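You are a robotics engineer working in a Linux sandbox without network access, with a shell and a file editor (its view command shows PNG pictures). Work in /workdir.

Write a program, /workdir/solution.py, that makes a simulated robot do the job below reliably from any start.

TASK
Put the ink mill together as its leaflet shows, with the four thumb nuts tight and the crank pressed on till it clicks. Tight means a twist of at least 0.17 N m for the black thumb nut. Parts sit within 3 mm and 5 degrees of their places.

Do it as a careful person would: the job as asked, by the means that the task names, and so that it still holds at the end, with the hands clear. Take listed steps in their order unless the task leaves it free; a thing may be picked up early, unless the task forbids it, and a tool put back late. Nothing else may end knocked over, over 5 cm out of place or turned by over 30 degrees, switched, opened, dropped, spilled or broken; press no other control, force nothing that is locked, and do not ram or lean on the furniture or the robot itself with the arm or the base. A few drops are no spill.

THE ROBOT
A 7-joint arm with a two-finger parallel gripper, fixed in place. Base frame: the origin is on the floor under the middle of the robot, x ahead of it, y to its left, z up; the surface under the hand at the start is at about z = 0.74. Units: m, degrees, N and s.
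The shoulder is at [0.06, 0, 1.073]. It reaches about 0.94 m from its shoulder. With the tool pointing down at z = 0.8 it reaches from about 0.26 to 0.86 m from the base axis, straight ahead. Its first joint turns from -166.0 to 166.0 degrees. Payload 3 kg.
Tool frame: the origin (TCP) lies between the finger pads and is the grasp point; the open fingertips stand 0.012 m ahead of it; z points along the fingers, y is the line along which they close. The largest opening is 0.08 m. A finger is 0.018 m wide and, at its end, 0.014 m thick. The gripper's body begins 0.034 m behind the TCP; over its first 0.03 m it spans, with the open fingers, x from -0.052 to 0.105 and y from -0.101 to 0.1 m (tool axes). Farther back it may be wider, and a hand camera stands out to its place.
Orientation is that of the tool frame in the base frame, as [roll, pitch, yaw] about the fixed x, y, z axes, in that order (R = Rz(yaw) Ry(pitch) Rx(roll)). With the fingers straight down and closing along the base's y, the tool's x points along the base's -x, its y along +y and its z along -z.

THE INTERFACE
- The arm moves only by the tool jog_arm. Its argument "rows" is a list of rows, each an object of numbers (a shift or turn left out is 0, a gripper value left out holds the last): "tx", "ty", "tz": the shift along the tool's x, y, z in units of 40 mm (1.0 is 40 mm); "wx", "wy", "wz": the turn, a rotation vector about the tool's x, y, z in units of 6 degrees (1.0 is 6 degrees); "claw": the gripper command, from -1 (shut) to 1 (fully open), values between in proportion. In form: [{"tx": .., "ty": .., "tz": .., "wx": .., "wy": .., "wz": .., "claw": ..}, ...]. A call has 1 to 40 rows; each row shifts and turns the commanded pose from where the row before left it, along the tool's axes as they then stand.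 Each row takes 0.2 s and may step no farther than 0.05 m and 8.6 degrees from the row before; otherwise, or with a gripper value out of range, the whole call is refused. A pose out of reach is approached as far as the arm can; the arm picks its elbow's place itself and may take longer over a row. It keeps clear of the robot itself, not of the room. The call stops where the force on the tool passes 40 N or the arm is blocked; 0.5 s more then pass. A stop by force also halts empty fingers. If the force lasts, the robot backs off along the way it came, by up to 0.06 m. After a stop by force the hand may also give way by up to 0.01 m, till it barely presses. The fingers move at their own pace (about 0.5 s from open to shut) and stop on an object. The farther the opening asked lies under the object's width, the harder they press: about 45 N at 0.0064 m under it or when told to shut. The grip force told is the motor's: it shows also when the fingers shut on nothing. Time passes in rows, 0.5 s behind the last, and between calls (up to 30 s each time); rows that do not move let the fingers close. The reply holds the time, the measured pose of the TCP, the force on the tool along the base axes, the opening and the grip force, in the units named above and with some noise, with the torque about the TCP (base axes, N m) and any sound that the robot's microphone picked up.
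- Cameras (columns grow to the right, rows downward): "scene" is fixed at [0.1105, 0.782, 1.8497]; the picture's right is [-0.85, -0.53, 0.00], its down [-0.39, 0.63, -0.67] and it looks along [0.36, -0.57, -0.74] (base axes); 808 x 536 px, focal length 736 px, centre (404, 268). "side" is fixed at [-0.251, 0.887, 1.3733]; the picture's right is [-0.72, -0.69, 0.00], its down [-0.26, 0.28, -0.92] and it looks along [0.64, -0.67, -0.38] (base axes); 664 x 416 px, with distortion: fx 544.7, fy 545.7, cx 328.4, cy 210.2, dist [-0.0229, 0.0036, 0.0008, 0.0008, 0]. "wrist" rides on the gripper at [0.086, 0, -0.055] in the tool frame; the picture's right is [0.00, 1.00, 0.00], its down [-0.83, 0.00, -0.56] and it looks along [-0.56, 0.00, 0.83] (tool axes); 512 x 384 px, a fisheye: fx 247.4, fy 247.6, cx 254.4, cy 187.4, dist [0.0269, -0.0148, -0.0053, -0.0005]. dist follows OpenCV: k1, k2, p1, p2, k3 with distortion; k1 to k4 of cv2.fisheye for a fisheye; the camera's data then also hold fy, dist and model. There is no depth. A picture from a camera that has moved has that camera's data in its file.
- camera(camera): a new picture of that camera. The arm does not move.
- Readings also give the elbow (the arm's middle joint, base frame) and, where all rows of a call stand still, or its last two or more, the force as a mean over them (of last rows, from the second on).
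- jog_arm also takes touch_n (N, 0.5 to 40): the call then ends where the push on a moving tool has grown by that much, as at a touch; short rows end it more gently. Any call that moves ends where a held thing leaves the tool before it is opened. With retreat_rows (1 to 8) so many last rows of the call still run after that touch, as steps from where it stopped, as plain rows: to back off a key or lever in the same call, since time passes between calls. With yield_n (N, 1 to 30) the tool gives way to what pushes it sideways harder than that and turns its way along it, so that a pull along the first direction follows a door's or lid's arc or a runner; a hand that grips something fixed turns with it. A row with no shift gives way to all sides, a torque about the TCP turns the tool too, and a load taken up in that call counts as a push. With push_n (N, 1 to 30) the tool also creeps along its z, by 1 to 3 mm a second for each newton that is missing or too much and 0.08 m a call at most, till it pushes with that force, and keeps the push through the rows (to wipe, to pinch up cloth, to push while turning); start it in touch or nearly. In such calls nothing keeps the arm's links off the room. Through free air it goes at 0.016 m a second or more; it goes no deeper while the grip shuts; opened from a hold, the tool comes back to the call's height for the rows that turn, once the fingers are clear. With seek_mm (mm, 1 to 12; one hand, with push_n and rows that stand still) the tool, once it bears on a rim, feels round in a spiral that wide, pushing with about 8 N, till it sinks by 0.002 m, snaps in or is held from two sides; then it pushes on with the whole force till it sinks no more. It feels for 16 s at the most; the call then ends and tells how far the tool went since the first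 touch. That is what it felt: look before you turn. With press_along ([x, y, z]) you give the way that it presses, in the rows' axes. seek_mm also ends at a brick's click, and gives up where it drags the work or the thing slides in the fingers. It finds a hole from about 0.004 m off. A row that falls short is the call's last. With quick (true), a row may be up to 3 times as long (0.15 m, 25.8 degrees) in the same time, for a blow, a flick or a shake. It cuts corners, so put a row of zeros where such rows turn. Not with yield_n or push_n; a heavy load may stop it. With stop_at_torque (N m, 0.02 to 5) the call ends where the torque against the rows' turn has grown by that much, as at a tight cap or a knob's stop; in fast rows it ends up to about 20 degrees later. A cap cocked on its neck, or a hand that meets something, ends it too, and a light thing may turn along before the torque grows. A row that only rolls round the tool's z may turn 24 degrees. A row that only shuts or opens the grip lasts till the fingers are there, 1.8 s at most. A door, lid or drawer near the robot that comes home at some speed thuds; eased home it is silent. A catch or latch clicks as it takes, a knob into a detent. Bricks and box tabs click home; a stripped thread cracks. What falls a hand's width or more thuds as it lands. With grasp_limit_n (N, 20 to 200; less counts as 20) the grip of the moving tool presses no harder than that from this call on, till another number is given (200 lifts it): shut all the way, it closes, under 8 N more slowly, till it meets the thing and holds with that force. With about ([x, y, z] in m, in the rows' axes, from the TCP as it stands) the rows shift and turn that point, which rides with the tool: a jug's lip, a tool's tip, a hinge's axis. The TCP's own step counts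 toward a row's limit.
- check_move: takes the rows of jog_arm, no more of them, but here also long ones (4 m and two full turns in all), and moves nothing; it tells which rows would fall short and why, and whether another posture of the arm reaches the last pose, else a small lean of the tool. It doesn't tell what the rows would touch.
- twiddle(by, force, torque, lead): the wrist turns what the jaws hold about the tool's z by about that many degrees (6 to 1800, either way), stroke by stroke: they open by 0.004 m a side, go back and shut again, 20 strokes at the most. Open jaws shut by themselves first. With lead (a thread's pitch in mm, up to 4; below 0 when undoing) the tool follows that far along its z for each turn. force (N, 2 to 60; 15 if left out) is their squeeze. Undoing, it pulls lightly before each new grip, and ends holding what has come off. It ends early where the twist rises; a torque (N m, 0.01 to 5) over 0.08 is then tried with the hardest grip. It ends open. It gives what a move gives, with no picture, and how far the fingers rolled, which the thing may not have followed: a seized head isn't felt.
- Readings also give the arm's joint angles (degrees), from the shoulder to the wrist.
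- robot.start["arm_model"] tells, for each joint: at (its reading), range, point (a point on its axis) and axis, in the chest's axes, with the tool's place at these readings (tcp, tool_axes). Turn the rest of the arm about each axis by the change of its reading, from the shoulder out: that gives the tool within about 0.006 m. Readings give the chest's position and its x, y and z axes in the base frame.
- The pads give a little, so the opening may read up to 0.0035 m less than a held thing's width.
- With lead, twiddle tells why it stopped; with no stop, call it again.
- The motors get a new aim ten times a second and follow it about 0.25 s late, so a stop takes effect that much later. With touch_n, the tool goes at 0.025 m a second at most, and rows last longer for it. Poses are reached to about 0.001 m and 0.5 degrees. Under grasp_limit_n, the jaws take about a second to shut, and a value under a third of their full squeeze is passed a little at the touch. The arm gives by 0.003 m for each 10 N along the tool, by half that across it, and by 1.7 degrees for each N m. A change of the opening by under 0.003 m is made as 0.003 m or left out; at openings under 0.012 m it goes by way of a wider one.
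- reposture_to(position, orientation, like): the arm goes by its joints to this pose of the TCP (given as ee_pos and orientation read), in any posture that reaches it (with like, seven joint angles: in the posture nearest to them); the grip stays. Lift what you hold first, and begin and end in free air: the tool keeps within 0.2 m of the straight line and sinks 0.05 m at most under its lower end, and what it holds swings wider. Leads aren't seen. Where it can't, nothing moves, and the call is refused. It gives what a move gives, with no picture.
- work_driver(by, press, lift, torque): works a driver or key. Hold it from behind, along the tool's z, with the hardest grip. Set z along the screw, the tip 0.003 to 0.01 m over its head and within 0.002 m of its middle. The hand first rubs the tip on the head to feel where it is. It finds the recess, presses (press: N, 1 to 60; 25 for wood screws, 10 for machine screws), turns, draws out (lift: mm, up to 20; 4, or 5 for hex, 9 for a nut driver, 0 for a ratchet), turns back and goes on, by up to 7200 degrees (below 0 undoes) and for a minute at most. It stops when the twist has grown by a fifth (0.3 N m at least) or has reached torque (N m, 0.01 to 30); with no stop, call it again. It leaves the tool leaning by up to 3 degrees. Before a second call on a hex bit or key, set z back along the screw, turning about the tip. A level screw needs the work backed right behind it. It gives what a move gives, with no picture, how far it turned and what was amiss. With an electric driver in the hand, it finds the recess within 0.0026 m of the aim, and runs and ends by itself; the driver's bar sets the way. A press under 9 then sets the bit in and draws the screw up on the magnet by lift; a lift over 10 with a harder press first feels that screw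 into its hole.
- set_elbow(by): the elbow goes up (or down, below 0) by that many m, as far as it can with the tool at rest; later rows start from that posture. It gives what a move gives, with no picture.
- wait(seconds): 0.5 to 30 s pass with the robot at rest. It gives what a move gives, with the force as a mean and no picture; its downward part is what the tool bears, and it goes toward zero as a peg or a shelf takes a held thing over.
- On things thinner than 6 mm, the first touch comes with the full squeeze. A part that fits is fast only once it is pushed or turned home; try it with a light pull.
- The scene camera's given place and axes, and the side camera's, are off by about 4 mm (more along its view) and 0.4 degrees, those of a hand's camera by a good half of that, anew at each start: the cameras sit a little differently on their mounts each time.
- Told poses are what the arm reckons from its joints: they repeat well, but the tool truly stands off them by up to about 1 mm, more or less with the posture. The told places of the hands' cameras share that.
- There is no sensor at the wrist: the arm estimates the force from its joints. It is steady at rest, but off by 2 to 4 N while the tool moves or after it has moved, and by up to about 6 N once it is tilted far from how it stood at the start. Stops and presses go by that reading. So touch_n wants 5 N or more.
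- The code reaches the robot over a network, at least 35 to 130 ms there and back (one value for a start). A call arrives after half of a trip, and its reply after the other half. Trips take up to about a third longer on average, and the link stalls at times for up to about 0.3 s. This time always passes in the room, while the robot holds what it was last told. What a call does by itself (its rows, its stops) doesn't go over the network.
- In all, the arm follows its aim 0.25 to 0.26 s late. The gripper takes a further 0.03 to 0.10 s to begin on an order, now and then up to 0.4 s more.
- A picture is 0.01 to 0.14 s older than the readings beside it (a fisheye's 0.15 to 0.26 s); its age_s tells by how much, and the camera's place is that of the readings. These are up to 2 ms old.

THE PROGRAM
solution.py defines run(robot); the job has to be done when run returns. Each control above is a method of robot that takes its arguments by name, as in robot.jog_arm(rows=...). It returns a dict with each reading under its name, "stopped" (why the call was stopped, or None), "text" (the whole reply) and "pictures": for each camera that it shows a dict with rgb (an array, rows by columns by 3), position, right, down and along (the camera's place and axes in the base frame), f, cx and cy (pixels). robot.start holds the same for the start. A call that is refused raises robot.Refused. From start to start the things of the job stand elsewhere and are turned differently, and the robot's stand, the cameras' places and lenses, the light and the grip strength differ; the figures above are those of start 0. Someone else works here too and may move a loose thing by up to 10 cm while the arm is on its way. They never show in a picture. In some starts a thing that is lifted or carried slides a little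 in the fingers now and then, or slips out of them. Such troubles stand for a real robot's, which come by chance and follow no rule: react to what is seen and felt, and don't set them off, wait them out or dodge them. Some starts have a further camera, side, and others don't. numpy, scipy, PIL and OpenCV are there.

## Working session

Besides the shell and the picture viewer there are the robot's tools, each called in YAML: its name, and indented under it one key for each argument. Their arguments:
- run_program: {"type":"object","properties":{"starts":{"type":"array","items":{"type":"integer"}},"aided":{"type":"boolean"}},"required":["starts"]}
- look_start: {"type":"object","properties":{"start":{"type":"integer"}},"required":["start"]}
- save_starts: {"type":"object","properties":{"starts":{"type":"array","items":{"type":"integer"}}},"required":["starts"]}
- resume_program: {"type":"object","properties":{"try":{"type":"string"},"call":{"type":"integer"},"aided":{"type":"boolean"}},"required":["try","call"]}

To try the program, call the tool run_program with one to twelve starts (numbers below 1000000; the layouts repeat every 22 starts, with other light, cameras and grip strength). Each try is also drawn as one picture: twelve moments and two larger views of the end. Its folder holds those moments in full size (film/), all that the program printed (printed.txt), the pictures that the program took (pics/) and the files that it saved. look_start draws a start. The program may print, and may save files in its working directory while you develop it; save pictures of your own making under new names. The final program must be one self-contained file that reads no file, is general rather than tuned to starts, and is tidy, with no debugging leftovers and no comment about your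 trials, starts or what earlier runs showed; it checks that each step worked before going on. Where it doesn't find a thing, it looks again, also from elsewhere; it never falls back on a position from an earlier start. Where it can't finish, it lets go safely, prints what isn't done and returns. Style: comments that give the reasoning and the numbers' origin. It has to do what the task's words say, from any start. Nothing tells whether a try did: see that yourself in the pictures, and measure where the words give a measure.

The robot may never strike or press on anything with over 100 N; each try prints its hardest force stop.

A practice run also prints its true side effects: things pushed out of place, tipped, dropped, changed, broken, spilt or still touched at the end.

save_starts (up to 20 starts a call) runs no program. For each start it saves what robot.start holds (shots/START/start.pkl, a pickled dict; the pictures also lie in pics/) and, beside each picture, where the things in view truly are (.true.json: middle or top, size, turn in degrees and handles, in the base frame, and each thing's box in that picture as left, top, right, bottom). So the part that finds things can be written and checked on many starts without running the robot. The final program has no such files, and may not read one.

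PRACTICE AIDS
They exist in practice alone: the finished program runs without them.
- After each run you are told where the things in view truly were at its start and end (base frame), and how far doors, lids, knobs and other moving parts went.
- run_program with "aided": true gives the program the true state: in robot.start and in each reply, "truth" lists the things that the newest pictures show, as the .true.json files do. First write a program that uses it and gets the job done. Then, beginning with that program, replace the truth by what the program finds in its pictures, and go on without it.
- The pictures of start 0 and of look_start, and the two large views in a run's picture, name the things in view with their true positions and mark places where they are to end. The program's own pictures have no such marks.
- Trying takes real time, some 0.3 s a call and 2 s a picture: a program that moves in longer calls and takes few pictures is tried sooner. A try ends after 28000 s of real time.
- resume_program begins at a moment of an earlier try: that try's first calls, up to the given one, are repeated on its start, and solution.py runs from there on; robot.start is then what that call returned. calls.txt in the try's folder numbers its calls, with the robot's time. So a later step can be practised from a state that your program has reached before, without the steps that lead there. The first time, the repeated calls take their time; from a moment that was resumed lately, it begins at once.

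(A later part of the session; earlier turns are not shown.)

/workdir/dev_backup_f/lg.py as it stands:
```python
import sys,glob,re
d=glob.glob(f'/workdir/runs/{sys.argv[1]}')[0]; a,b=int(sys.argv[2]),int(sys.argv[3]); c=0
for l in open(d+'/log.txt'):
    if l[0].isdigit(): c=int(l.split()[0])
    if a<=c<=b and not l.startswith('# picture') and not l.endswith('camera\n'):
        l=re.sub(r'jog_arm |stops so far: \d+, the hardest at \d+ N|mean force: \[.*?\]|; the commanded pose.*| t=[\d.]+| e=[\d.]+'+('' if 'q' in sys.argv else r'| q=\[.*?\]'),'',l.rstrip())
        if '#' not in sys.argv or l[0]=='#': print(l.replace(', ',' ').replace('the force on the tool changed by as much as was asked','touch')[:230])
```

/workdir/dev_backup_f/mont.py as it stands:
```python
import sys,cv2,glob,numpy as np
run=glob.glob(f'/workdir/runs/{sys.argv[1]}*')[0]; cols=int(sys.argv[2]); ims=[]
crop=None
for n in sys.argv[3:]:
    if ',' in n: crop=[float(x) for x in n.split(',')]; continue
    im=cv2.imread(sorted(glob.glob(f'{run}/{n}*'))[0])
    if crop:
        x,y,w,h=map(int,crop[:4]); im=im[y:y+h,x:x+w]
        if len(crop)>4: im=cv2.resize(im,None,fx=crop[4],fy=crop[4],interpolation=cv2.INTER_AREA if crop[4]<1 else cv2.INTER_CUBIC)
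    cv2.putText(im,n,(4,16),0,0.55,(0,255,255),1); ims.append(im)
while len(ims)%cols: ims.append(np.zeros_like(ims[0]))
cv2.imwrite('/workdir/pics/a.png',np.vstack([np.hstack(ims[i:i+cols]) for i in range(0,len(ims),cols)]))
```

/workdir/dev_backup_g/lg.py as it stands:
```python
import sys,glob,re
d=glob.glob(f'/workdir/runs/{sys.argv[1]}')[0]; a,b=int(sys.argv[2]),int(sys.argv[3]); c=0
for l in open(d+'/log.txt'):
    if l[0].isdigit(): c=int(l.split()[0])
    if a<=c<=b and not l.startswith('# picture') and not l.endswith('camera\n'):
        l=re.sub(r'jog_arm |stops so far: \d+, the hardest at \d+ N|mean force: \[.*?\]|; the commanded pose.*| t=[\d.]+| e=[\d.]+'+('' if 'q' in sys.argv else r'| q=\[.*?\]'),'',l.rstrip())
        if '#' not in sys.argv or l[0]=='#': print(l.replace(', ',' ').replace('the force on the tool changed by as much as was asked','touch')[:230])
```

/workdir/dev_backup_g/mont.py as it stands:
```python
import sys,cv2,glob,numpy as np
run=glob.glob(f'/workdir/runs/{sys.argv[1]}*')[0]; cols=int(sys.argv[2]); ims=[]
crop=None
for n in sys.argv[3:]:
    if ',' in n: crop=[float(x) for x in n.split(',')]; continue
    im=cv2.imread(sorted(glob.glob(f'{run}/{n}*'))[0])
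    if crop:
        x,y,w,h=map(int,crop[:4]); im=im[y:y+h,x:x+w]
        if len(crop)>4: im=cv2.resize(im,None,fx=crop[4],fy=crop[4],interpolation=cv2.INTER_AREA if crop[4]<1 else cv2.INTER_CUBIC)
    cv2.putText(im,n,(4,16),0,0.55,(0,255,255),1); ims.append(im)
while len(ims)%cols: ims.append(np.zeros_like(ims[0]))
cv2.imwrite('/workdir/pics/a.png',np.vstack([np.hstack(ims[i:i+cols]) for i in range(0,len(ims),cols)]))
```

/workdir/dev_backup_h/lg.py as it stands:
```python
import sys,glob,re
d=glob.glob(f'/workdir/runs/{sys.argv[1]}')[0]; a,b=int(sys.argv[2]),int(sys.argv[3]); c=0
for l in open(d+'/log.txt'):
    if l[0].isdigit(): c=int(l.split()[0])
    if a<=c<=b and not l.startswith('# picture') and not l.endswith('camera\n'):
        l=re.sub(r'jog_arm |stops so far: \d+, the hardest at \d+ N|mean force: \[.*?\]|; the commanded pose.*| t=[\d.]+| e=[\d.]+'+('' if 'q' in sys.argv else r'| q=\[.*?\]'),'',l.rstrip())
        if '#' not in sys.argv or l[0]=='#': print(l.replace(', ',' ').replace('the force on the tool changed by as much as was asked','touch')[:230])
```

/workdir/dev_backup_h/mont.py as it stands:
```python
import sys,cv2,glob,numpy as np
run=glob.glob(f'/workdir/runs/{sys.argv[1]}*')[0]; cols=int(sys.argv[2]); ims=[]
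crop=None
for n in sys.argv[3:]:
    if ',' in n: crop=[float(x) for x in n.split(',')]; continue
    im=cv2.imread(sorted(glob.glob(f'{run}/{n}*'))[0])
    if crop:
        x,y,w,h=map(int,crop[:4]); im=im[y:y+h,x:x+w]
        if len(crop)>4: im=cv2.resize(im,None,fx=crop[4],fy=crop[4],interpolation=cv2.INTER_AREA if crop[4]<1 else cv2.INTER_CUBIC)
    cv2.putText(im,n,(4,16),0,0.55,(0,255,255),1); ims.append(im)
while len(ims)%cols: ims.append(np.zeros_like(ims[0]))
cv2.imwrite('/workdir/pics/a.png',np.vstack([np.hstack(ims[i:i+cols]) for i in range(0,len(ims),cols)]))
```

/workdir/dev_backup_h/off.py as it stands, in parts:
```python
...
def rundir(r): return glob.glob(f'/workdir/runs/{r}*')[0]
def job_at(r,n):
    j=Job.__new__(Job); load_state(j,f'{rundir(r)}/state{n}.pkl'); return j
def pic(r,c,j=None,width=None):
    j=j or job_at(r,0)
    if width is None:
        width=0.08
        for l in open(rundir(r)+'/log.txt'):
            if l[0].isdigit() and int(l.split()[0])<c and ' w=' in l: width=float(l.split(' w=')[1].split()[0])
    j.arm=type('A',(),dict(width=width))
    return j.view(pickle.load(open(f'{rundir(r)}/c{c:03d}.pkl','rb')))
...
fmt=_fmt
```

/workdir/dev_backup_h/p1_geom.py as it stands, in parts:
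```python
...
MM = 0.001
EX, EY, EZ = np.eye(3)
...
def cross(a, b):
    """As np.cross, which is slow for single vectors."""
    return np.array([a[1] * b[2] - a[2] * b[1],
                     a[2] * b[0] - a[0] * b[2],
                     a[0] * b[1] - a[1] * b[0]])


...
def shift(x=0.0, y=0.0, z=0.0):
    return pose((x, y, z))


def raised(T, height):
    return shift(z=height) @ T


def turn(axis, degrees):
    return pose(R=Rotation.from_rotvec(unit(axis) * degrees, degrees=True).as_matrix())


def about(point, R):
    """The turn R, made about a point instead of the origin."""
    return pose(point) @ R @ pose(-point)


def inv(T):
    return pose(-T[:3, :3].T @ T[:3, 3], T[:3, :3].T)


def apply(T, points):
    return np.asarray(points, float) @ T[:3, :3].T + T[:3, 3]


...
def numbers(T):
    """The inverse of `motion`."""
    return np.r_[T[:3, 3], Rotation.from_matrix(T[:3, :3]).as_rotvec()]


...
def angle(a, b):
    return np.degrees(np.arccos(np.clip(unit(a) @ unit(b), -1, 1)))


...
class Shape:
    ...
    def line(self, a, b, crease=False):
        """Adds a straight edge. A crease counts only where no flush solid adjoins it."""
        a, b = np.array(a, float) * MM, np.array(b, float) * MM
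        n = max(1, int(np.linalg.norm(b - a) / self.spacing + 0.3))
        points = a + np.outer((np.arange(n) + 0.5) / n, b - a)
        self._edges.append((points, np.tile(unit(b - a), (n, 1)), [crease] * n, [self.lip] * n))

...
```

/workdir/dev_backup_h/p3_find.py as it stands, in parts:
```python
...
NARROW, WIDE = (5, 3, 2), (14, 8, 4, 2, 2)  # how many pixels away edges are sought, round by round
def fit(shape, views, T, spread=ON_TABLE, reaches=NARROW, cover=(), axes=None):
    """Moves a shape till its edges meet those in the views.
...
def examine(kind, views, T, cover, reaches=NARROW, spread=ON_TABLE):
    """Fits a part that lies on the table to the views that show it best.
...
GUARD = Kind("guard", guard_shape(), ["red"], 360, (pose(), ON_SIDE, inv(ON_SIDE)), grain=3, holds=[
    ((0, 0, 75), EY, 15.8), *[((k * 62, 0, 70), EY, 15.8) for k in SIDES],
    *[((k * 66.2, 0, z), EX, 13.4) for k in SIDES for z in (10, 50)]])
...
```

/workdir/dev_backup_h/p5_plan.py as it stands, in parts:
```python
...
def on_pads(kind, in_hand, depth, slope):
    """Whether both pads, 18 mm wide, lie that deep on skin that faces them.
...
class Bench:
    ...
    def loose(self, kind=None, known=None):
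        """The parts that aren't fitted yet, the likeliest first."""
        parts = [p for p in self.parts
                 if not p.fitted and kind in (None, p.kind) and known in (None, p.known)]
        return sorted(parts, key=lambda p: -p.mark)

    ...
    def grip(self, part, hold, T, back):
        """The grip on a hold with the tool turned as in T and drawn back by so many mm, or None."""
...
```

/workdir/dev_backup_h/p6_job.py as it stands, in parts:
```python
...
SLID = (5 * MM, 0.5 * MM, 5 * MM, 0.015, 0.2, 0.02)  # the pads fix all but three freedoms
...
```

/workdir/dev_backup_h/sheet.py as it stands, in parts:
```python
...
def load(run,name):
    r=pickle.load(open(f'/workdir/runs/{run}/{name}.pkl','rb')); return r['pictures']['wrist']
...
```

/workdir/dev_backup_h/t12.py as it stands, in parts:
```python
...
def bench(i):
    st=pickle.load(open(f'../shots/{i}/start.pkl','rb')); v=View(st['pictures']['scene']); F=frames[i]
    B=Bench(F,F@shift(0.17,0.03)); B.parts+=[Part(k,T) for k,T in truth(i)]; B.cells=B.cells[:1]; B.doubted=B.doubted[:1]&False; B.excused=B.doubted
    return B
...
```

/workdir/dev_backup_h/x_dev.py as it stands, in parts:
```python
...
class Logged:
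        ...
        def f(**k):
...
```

View /workdir/runs/040_start134/film.png

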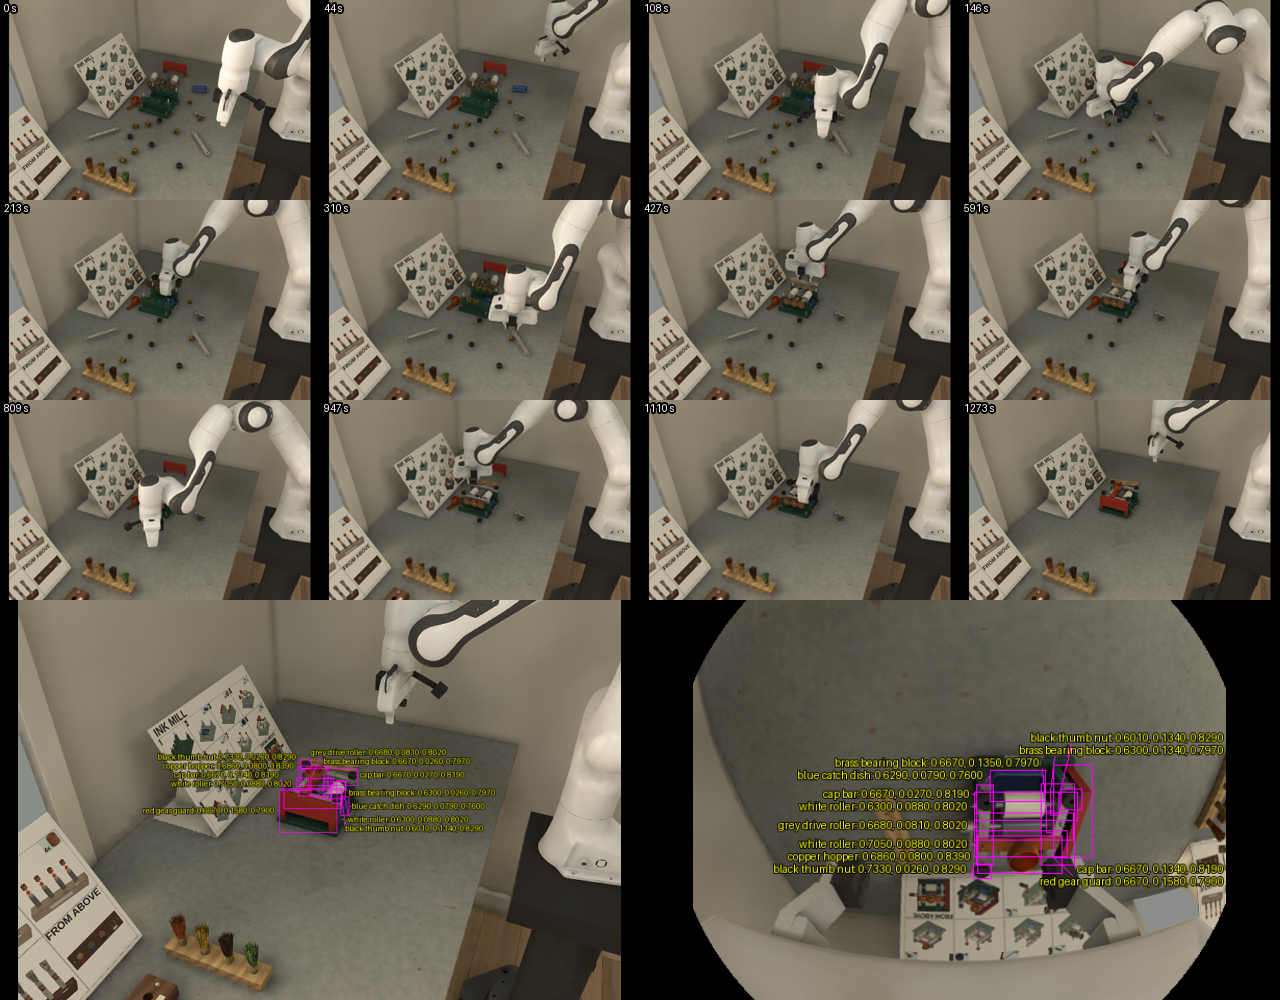

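```bash
cd /workdir && python - <<'E'
import json,glob
d=json.load(open('shots/0/pics/000_scene.true.json'))
print(d.keys())
for t in d['things']:
    if 'roller' in t['name']: print(t)
E
ls start0 start0/pics; cd dev; for s in 7 8 9; do echo step $s; for d in /workdir/runs/040_*; do awk -v s=$s '/======== step/{c=$4} c==s && /^# (seated|felt)/{print}' $d/log.txt | tr '\n' ' ' | cut -c1-200; echo; done; done
```

```text
dict_keys(['time_s', 'things'])
{'name': 'white roller', 'centre': [0.679, -0.223, 0.764], 'size': [0.036, 0.036, 0.15], 'yaw': 180.0, 'tilt': 90, 'foot_top_z': [0.745, 0.783], 'box': [401, 192, 446, 241]}
{'name': 'white roller', 'centre': [0.803, -0.225, 0.764], 'size': [0.036, 0.036, 0.15], 'yaw': 180.0, 'tilt': 90, 'foot_top_z': [0.745, 0.783], 'box': [353, 172, 399, 219]}
{'name': 'grey drive roller', 'centre': [0.739, -0.232, 0.764], 'size': [0.036, 0.036, 0.165], 'yaw': -1.0, 'tilt': 90, 'foot_top_z': [0.745, 0.783], 'box': [378, 179, 426, 230]}
start0:
pics

start0/pics:
000_scene.json
000_scene.png
000_side.json
000_side.png
000_wrist.json
000_wrist.png
step 7
# felt -0.0453 [-0.5 0.1 0.0 | 0.1 -0.1 -0.3] [1.7 2.3 -1.5] # seated 0.874 -1.15 (0.724 0.928) [0.5 1.3 -1.2 | -0.1 0.1 0.1]  

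# felt -1.14 [0.3 0.5 1.1 | -0.1 0.1 -0.1] [-0.2 -0.4 -0.6] # seated 0.896 -1.36 (0.65 0.912) [0.2 -0.9 -1.4 | -0.2 -0.0 -0.1]  

# felt -0.304 [0.4 -0.4 0.3 | 0.2 0.0 0.0] [1.2 0.8 -1.8] # seated 0.938 -1.54 (0.563 0.91) [0.1 -0.3 -1.5 | 0.0 -0.0 -0.0]  

# felt 0.024 [-0.8 0.1 -0.0 | 0.1 -0.1 0.1] [-2.1 -1.8 3.4] # seated 0.885 -0.859 (0.499 1) [0.6 -0.2 -0.9 | 0.2 0.0 0.2]  

# felt -1.16 [0.1 0.0 1.2 | -0.1 -0.2 0.0] [0.3 2.2 -2.5] # seated 0.905 -1.41 (0.58 0.928) [-0.2 0.4 -1.4 | -0.1 -0.0 -0.0]  

# felt -1.31 [0.6 0.0 1.3 | 0.3 0.1 0.0] [2.3 0.3 1.1] # seated 0.87 -1.51 (0.644 0.927) [-0.2 0.1 -1.5 | 0.0 -0.0 -0.1]  

# felt -1.12 [-0.3 -0.5 1.1 | 0.0 -0.1 -0.1] [0.2 0.3 0.9] # seated 0.858 -1.38 (0.733 0.92) [0.9 -0.2 -1.4 | -0.0 -0.0 -0.1]  

# felt -0.136 [0.4 -0.1 0.1 | 0.1 0.1 -0.0] [2.7 0.1 -1.2] # seated 0.906 -1.39 (0.718 0.921) [0.4 1.7 -1.4 | -0.1 0.1 -0.1]  

# felt -1.1 [0.1 -0.4 1.1 | 0.1 0.2 0.0] [1.2 0.9 -0.1] # seated 0.842 -1.11 (0.523 0.921) [0.9 -0.2 -1.1 | -0.2 -0.0 -0.0]  

# felt -0.913 [-0.2 -0.2 0.9 | 0.2 0.2 0.1] [0.3 -1.3 1] # seated 0.912 -1.51 (0.581 0.921) [0.5 0.3 -1.5 | 0.1 -0.0 -0.2]  

# felt -1.29 [0.5 -0.7 1.3 | 0.2 -0.1 -0.2] [0.1 -0.2 -3.1] # seated 0.868 -1.38 (0.561 0.911) [0.5 -0.7 -1.4 | -0.1 -0.0 0.2]  

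# felt -1.45 [0.4 0.1 1.4 | 0.1 -0.0 -0.0] [2 -1 0.1] # seated 0.876 -1.23 (0.538 0.912) [0.9 -1.0 -1.2 | -0.1 -0.0 -0.0]  

step 8
# felt -1.36 [-0.0 -0.8 1.4 | -0.0 -0.1 0.3] [0.2 0.7 -3.4] # seated 0.906 -1.11 (0.717 0.92) [0.6 -1.0 -1.1 | -0.1 -0.0 -0.3]  

# felt -1.09 [-0.6 0.2 1.1 | 0.1 -0.1 0.0] [0.8 0.4 0.4] # seated 0.944 -1.43 (0.772 0.978) [0.8 0.3 -1.4 | 0.1 -0.0 0.1]  

# felt -0.877 [0.2 0.1 0.9 | -0.1 0.2 0.1] [0.1 0.6 -1.1] # seated 0.945 -1.06 (0.497 0.963) [0.4 -0.4 -1.0 | -0.1 0.0 0.1]  

# felt -0.855 [0.4 0.2 0.9 | -0.0 0.1 0.1] [-0.9 -2.1 -0.8] # seated 0.865 -1.2 (0.595 0.919) [0.4 0.1 -1.2 | -0.1 -0.0 0.2]  

# felt -0.951 [-0.9 -0.1 1.0 | -0.2 0.3 0.1] [1 0.6 -0.7] # seated 0.924 -1.03 (0.495 0.973) [0.8 0.1 -0.8 | -0.1 -0.0 -0.1]  

# felt -0.625 [0.0 0.4 0.6 | 0.2 -0.2 0.1] [-0.9 0.7 1] # seated 0.969 -1.31 (0.608 0.973) [1.0 0.3 -1.0 | -0.0 0.0 -0.3]  

# felt -1.03 [0.7 0.1 1.0 | -0.2 -0.3 -0.1] [-0.2 0.1 -1.4] # seated 0.959 -1.54 (0.852 0.969) [0.1 0.0 -1.5 | 0.1 0.0 -0.0]  

# felt -0.559 [-0.4 0.1 0.6 | -0.3 -0.1 -0.2] [1.5 -0.2 0.9] # seated 0.933 -1.39 (0.845 0.974) [0.4 0.1 -1.4 | 0.0 0.0 -0.2]  

# felt 0.199 [-0.8 -0.7 -0.2 | -0.1 -0.0 0.1] [-0.3 0.2 2.3] # seated 0.945 -1.25 (0.442 0.977) [1.3 -0.7 -0.9 | -0.0 0.0 -0.0]  

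# felt -1.11 [-0.5 -0.6 1.1 | -0.1 -0.1 -0.2] [1.2 1.1 1.4] # seated 0.936 -1.21 (0.78 0.975) [0.8 -0.6 -1.2 | -0.3 0.2 0.0]  

# felt -0.93 [0.2 -0.1 0.9 | 0.1 0.2 -0.1] [1.4 0.4 3] # seated 0.831 -1.17 (0.545 0.919) [-0.1 -0.9 -1.2 | -0.1 -0.0 0.1]  

# felt -0.997 [0.0 0.1 1.0 | -0.1 0.2 -0.1] [1.2 -0.1 1.3] # seated 0.91 -0.703 (0.59 0.968) [-0.4 -0.0 -0.8 | -0.5 -0.1 -0.5]  

step 9
# felt -1.17 [-0.4 0.0 1.2 | -0.4 -0.2 0.3] [1.4 -0.5 -1.5] # seated 0.87 -0.971 (0.94 0.888) [0.3 0.9 -1.0 | -0.3 0.0 -0.5]  

# felt -1.12 [0.3 0.3 1.1 | -0.2 -0.4 0.2] [1.6 0.8 0.3] # seated 0.879 -1.32 (0.932 0.883) [-0.3 1.0 -1.3 | -0.0 0.0 0.0]  

# felt -1.37 [-0.7 -0.0 1.4 | -0.1 0.1 -0.1] [0.9 0 -1] # seated 0.896 -1.01 (0.921 0.878) [-0.2 0.6 -1.0 | -0.2 0.0 -0.1]  

# felt -0.761 [-0.5 0.4 0.8 | -0.1 0.1 -0.3] [-1.6 -1.1 0.4] # seated 0.86 -1.02 (0.932 0.883) [0.0 0.5 -1.0 | -0.2 0.0 0.2]  

# felt -1.04 [-0.3 0.1 1.0 | 0.0 -0.1 -0.4] [1.3 0.2 -1.4] # seated 0.828 -1.05 (0.936 0.875) [-0.5 0.4 -1.0 | -0.2 -0.0 0.1]  

# felt -0.795 [-0.5 -0.5 0.8 | -0.2 -0.3 -0.2] [0 2.6 1.5] # seated 0.872 -1.17 (0.916 0.879) [-0.0 -0.0 -1.2 | -0.2 0.0 0.0]  

# felt -1.37 [-0.1 0.3 1.4 | -0.2 -0.2 0.1] [-1.2 -1.5 -2.1] # seated 0.902 -1.32 (0.929 0.88) [0.1 0.2 -1.3 | 0.0 0.0 0.0]  

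# felt -1.13 [-1.3 -0.2 1.1 | 0.0 -0.1 0.0] [1.5 0 2.2] # seated 0.884 -1.49 (0.923 0.882) [0.3 -0.4 -1.5 | -0.0 0.0 -0.1]  

# felt -0.681 [-0.3 0.5 0.7 | -0.2 -0.1 -0.1] [-0.1 0.1 -0.9] # seated 0.903 -1.01 (0.926 0.913) [0.7 0.8 -1.0 | -0.1 0.0 -0.2]  

# felt -0.688 [-0.2 -0.4 0.7 | -0.1 -0.1 -0.3] [0.2 -0.9 -1.1] # seated 0.857 -1.07 (0.94 0.882) [0.2 -0.5 -1.1 | -0.2 -0.0 0.3]  

# felt -1.22 [0.2 0.3 1.2 | 0.1 -0.2 0.3] [-1.2 0.9 -2.9] # seated 0.85 -1.21 (0.935 0.866) [-0.5 0.2 -1.2 | -0.2 0.0 -0.4]  

# felt -1.18 [0.2 -1.0 1.2 | -0.2 0.1 0.5] [1.7 0.4 -0.4] # seated 0.788 -1.15 (0.952 0.9) [-0.1 -0.8 -1.1 | -0.3 -0.0 -0.2]  
```

View /workdir/start0/pics/000_scene.png

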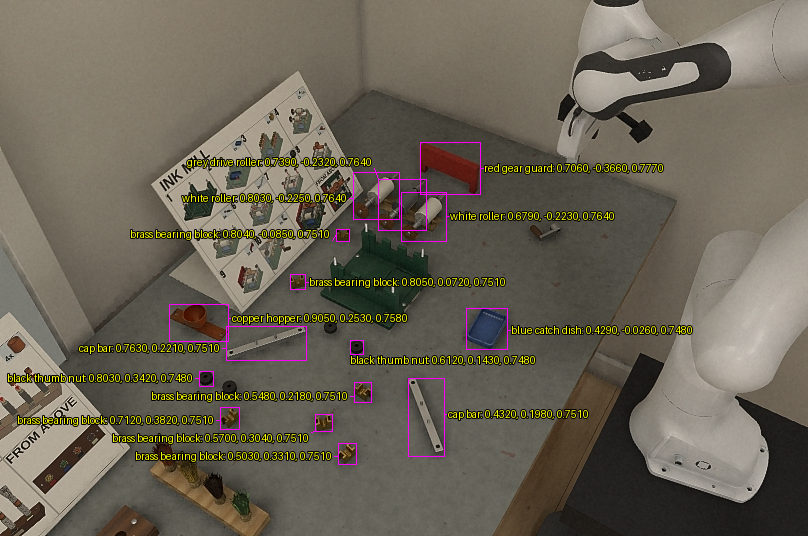

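```bash
cd /workdir/dev && python lg.py 040_start127 674 712 | cut -c1-190; ls /workdir/runs/040_start127/s6[789]*; python mont.py 040_start127 3 112,0,800,768,0.55 s683held s685held s689held
```

```text
675 ((rows 14)) p=[0.812 0.166 0.9497] F=[0.8 0.1 -1.6] M=[-0.05 -0.11 0.03] w=0.0795 g=0.0
677 ((rows 26)) p=[0.926 0.1904 0.8696] F=[0.6 -0.6 0.3] M=[0.01 -0.06 0.02] w=0.0418 g=0.0
# close look guard 0.948 [0.6 0.3 -0.0 | -0.0 0.0 0.3]
# take 6.69 True 0.0158 0.048 [0.887 12.4 0.815 -3.01 -37 50.9] skew 32 [25.7 0 70.5]
679 ((rows 3)) p=[0.9261 0.1915 0.8603] F=[0.3 -1.1 0.5] M=[0.1 -0.18 0.01] w=0.0477 g=0.0
680 ((rows 10) (touch_n 6)) p=[0.9259 0.191 0.8148] F=[0.6 -0.3 -0.7] M=[-0.05 -0.18 0.07] w=0.0477 g=0.0
681 ((rows 1)) p=[0.9257 0.1913 0.8148] F=[0.9 -0.1 1.4] M=[0.04 -0.35 0.09] w=0.0155 g=30.4 
# gripped 0.0155 [0.0 0.3 -0.3 | 0.3 -0.2 0.0]
682 ((rows 5)) p=[0.926 0.1912 0.8536] F=[0.7 0.2 -1.4] M=[-0.03 -0.15 -0.02] w=0.0155 g=29.8
# or slid 0.255 0.458 [-6.0 0.0 10.4 | -1.1 14.1 -0.2]
# in hand 0.0155 0.255 [0.3 -0.2 -0.3 | -0.4 0.2 0.3]
684 ((rows 21) (touch_n 12)) p=[0.5722 0.4435 0.8659] F=[0.6 0.6 -0.2] M=[-0.14 0.0 0.08] w=0.0155 g=30.3
# or slid 0.342 0.495 [-7.9 0.2 -4.2 | 0.5 11.3 0.1]
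# in hand 0.0155 0.342 [-0.0 -0.1 -0.0 | -0.2 0.2 0.1]
# frame 0.725 [0.4 0.6 0.6 | 0.0 0.0 0.2]
# TROUBLE it has slid in the fingers
686 ((rows 2) (touch_n 12)) p=[0.5714 0.4439 0.8647] F=[1.0 0.5 -0.3] M=[-0.09 0.04 -0.05] w=0.0155 g=30.0
# or slid 0.315 0.5 [-8.1 0.3 -4.3 | 0.7 11.0 -0.1] SLID
# in hand 0.0155 0.5 [-8.1 0.3 -4.3 | 0.7 11.0 -0.1]
# frame 0.802 [0.5 0.4 0.2 | 0.0 -0.0 0.2]
# TROUBLE it has slid in the fingers
688 ((rows 14) (touch_n 12)) p=[0.4008 0.512 0.8365] F=[-0.1 -0.2 0.9] M=[-0.29 -0.14 0.09] w=0.0155 g=29.7
# or slid 0.454 0.486 [-0.7 0.1 -2.5 | 0.3 -2.3 -0.1]
# in hand 0.0155 0.454 [0.0 -0.1 -0.1 | -0.1 -0.0 0.1]
690 ((rows 12) (touch_n 6)) p=[0.4016 0.5128 0.8223] F=[0.8 0.2 0.7] M=[-0.36 0.05 0.02] w=0.0155 g=30.2 stopped in row 8: touch
691 ((rows 1)) p=[0.4013 0.5119 0.8231] F=[1.1 0.3 0.8] M=[-0.28 0.08 -0.01] w=0.0477 g=0.1 
692 ((rows 6)) p=[0.3886 0.4923 0.8612] F=[0.8 0.2 -0.6] M=[-0.12 -0.01 0.02] w=0.0477 g=0.0
693 ((rows 20)) p=[0.4323 0.4965 0.8651] F=[0.0 1.4 -0.5] M=[-0.07 -0.17 0.04] w=0.0795 g=0.0
695 ((rows 12)) p=[0.4017 0.4817 0.8662] F=[-0.7 -0.9 -1.6] M=[0.07 -0.16 0.08] w=0.0795 g=0.0
# identify ((0.845 0.324) (0.636 0.324) (0.863 0))
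# studied guard 0.863 0 [-3.02e-10 -3.06e-10 1]
697 ((rows 8)) p=[0.4004 0.5127 0.8695] F=[0.5 0.8 0.2] M=[0.01 -0.09 0.08] w=0.0303 g=0.1
# close look guard 0.868 [0.4 -0.0 0.0 | 0.0 0.0 -0.2]
# take 1.17 True 0.0158 0.03 [0.616 56.4 0.815 0 -0 1.17] skew 1.71e-15 [4.11e-08 -1.77e-08 75]
699 ((rows 2)) p=[0.4015 0.5119 0.8601] F=[0.1 0.7 0.6] M=[-0.13 -0.12 0.12] w=0.0303 g=0.0
700 ((rows 10) (touch_n 6)) p=[0.4015 0.5133 0.815] F=[2.2 -0.8 0.0] M=[0.06 0.16 0.08] w=0.0303 g=0.0
701 ((rows 1)) p=[0.4014 0.5133 0.815] F=[1.7 -0.9 0.0] M=[0.06 0.12 -0.01] w=0.0155 g=30.1 
# gripped 0.0155 [-0.5 0.2 0.0 | -0.2 0.0 -0.4]
702 ((rows 5)) p=[0.4011 0.5137 0.8546] F=[0.6 -0.8 -2.5] M=[-0.1 -0.02 -0.09] w=0.0155 g=29.9
# in hand 0.0155 0.994 [0.3 -0.3 1.0 | 0.2 -0.1 -0.2]
704 ((rows 13)) p=[0.5726 0.4424 0.8671] F=[-0.1 -0.6 -1.6] M=[0.0 -0.11 0.0] w=0.0155 g=30.3
# in hand 0.0155 0.975 [0.1 0.1 -0.1 | -0.0 0.0 -0.2]
# frame 0.974 [-0.5 0.3 0.1 | 0.0 -0.0 0.1]
706 ((rows 5) (touch_n 6)) p=[0.572 0.443 0.8505] F=[0.2 0.1 -1.0] M=[-0.13 -0.09 0.07] w=0.0155 g=29.7
707 ((rows 5) (touch_n 6)) p=[0.5718 0.4431 0.8376] F=[-0.3 0.3 0.3] M=[-0.05 -0.11 0.1] w=0.0155 g=30.9
# felt -0.571 [0.0 0.2 -9.4 | 0.1 -0.0 -0.2] [-0.3 0.3 0.3]
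708 ((rows 1)) p=[0.5718 0.4431 0.8376] F=[-0.4 0.4 0.9] M=[-0.02 -0.1 0.12] w=0.0215 g=0.0 
709 ((rows 6)) p=[0.5716 0.4431 0.8827] F=[0.0 0.6 -1.8] M=[-0.1 -0.08 -0.12] w=0.0215 g=0.1
# frame 0.963 [-0.0 0.1 -0.2 | 0.0 0.0 0.1]
# seated 0.993 -0.908 (0.981 1) [-0.4 -0.1 -0.9 | 0.1 0.3 -0.2]
# ======== step 18 call 710 cpu 83.4
711 ((rows 15)) p=[0.535 0.1479 0.8096] F=[-0.4 0.1 -0.5] M=[0.01 -0.12 0.0] w=0.0314 g=0.1
# close look crank 0.805 [0.0 -0.4 0.8 | -0.1 0.0 -0.0]
# take 0.303 True 0.0178 0.032 [0.497 17.3 0.754 0 -0 33.4] skew 1.14e-15 [-17 -5.55e-14 7.41]
/workdir/runs/040_start127/s678near.jpg
/workdir/runs/040_start127/s683held.jpg
/workdir/runs/040_start127/s685held.jpg
/workdir/runs/040_start127/s687held.jpg
/workdir/runs/040_start127/s689held.jpg
/workdir/runs/040_start127/s696study0.jpg
/workdir/runs/040_start127/s696study1.jpg
/workdir/runs/040_start127/s698near.jpg
```

View /workdir/pics/a.png

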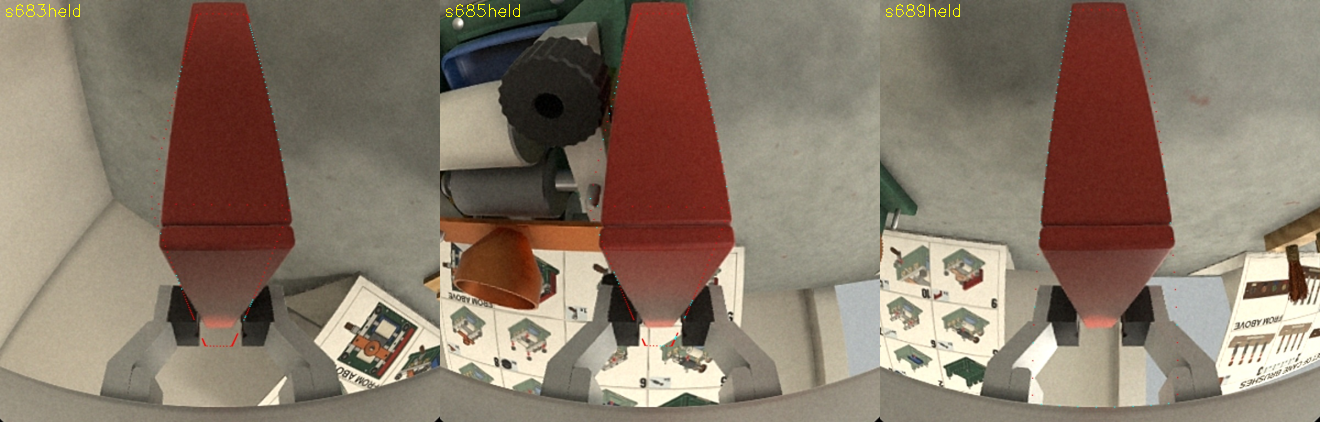

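```bash
cd /workdir/dev && cat > t.py <<'E'
from off import *
r='040_start127'
j=job_at(r,17); g=[p for p in j.bench.loose(GUARD)][0]
v0=pic(r,678,j); 
best=max((examine(GUARD,[v0],about(apply(g.T,GUARD.middle),turn(EZ,a))@g.T,j.bench.cover(g),WIDE) for a in (0,180)),key=lambda f:f[1]); print(best[1]); g.T=best[0]
v=pic(r,683,j,0.0155); grip=raised(v.tool,-0.039)
at=apply(g.T,np.array([0,0,75.])*MM); line=g.T[:3,1]; y=grip[:3,1]; line=line*np.sign(line@y)
sq=about(at,turn(cross(line,y),angle(line,y)))@g.T; ih=inv(grip)@sq; print(ih[:3,3]/MM); ih[1,3]=0
cover=j.bench.cover(g)
out=[]
t=time.time()
for a in range(-30,31,10):
  for x in range(-21,22,7):
    for z in (-6,0,6,12):
        T,s=fit(GUARD.shape,[v],v.tool@shift(x*MM,0,z*MM)@turn(EY,a)@ih,SLID,(10,6,4,3,2),cover,v.tool)
        out.append((s,T,(a,x,z)))
print((time.time()-t)/len(out))
out.sort(key=lambda f:-f[0])
for s,T,k in out[:8]: print(k,round(s,2),fmt(numbers(inv(v.tool)@T@inv(ih))),on_pads(GUARD,inv(v.tool)@T,0,1))
E
python t.py
```

```text
0.9476235674152887
[25.69 -0.16 70.33]
0.011647751136701934
(10, 0, 12) 0.89 [-1.3 0.0 5.2 | 0.8 6.8 -0.0] True
(10, -7, 0) 0.67 [-6.1 0.1 -4.7 | 0.8 6.6 0.0] True
(10, -7, -6) 0.62 [-9.1 0.2 -11.3 | 0.7 6.4 0.0] True
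(20, -7, 6) 0.51 [-7.4 -0.1 -1.8 | -0.8 13.8 0.5] True
(10, 7, 6) 0.48 [3.5 -0.0 2.9 | -0.5 6.4 0.5] True
(10, 0, 6) 0.47 [-1.0 0.1 6.7 | 0.1 9.8 0.2] True
(10, 0, 0) 0.44 [0.3 -0.0 -0.2 | 1.3 9.8 -1.2] True
(20, 0, 12) 0.44 [-4.5 0.0 2.0 | -0.4 11.8 0.3] True
```

```bash
cd /workdir/dev && cat > t.py <<'E'
from off import *
for r,cn,ch,w in (('040_start127',678,683,0.0155),('040_start127',678,685,0.0155),('038_start118',1016,1021,0.0154),('038_start120',None,738,0.0154)):
    if cn is None: cn=int(sorted(glob.glob(rundir(r)+'/s73[0-7]near.jpg'))[-1][-11:-8])
    j=job_at(r,17); g=[p for p in j.bench.loose(GUARD)][0]
    v0=pic(r,cn,j); 
    best=max((examine(GUARD,[v0],about(apply(g.T,GUARD.middle),turn(EZ,a))@g.T,j.bench.cover(g),WIDE) for a in (0,180)),key=lambda f:f[1]); g.T=best[0]
    v=pic(r,cn+5,j,w); grip=raised(v.tool,-0.04); v=pic(r,ch,j,w)
    at=apply(g.T,np.array([0,0,75.])*MM); line=g.T[:3,1]; y=grip[:3,1]; line=line*np.sign(line@y)
    sq=about(at,turn(cross(line,y),angle(line,y)))@g.T; ih=inv(grip)@sq; ih[1,3]=0
    cover=j.bench.cover(g); print(r,ch)
    for reaches in ((10,6,4,3,2),(16,10,6,3,2),(24,14,8,4,2),(32,18,10,5,3,2)):
        slides = [shift(x * MM, 0, z * MM) @ turn(EY, a) @ ih for x in (0, -7, 7) for z in (0, 6, 12) for a in (0, -15, 15)]
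        slides += [shift(z=z * MM) @ turn(EX, a) @ ih for z in (0, 6, 12) for a in (-4, 4)]
        out=sorted((fit(GUARD.shape,[v],v.tool@s,SLID,reaches,cover,v.tool) for s in slides),key=lambda f:-f[1])
        print('  ',reaches,np.array([f[1] for f in out[:8]]),fmt(numbers(inv(v.tool)@out[0][0]@inv(ih))))
E
python t.py
```

```text
040_start127 683
   (10, 6, 4, 3, 2) [0.51 0.5  0.48 0.42 0.4  0.38 0.32 0.32] [-7.0 -0.2 -1.5 | -0.8 13.4 0.5]
   (16, 10, 6, 3, 2) [0.9  0.75 0.61 0.54 0.51 0.47 0.46 0.45] [-0.6 0.1 6.0 | 0.7 6.6 -0.1]
   (24, 14, 8, 4, 2) [0.91 0.9  0.89 0.66 0.64 0.61 0.53 0.53] [-0.6 -0.0 6.0 | 0.8 6.6 -0.0]
   (32, 18, 10, 5, 3, 2) [0.91 0.9  0.89 0.77 0.77 0.74 0.62 0.58] [-0.6 0.1 6.0 | 0.7 6.5 -0.0]
040_start127 685
   (10, 6, 4, 3, 2) [0.51 0.45 0.45 0.42 0.4  0.39 0.38 0.38] [-7.1 -0.0 -2.9 | -0.4 12.2 0.3]
   (16, 10, 6, 3, 2) [0.67 0.66 0.58 0.49 0.48 0.44 0.43 0.42] [-5.8 0.0 -4.5 | 0.9 6.8 0.0]
   (24, 14, 8, 4, 2) [0.91 0.71 0.7  0.69 0.68 0.64 0.6  0.59] [-0.5 0.0 6.0 | 0.9 6.7 -0.1]
   (32, 18, 10, 5, 3, 2) [0.91 0.75 0.7  0.69 0.65 0.64 0.64 0.63] [-0.5 0.0 6.0 | 0.9 6.7 -0.1]
038_start118 1021
   (10, 6, 4, 3, 2) [0.91 0.54 0.53 0.52 0.49 0.48 0.44 0.43] [0.4 0.2 5.5 | 4.4 1.4 -1.8]
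   (16, 10, 6, 3, 2) [0.92 0.92 0.92 0.92 0.52 0.51 0.46 0.46] [0.4 0.2 5.5 | 4.4 1.4 -1.8]
   (24, 14, 8, 4, 2) [0.92 0.92 0.92 0.92 0.92 0.92 0.91 0.91] [0.4 0.2 5.5 | 4.4 1.4 -1.8]
   (32, 18, 10, 5, 3, 2) [0.92 0.92 0.92 0.92 0.92 0.92 0.91 0.91] [0.4 0.2 5.5 | 4.4 1.4 -1.8]
038_start120 738
   (10, 6, 4, 3, 2) [0.94 0.94 0.94 0.93 0.73 0.7  0.43 0.41] [-0.0 -0.1 -0.4 | 4.2 0.5 -0.4]
   (16, 10, 6, 3, 2) [0.94 0.94 0.94 0.94 0.74 0.7  0.67 0.61] [-0.0 -0.1 -0.4 | 4.2 0.5 -0.4]
   (24, 14, 8, 4, 2) [0.94 0.94 0.94 0.94 0.94 0.94 0.94 0.92] [-0.0 -0.1 -0.4 | 4.2 0.5 -0.4]
   (32, 18, 10, 5, 3, 2) [0.94 0.94 0.94 0.94 0.94 0.94 0.94 0.94] [-0.0 -0.1 -0.4 | 4.2 0.5 -0.4]
```

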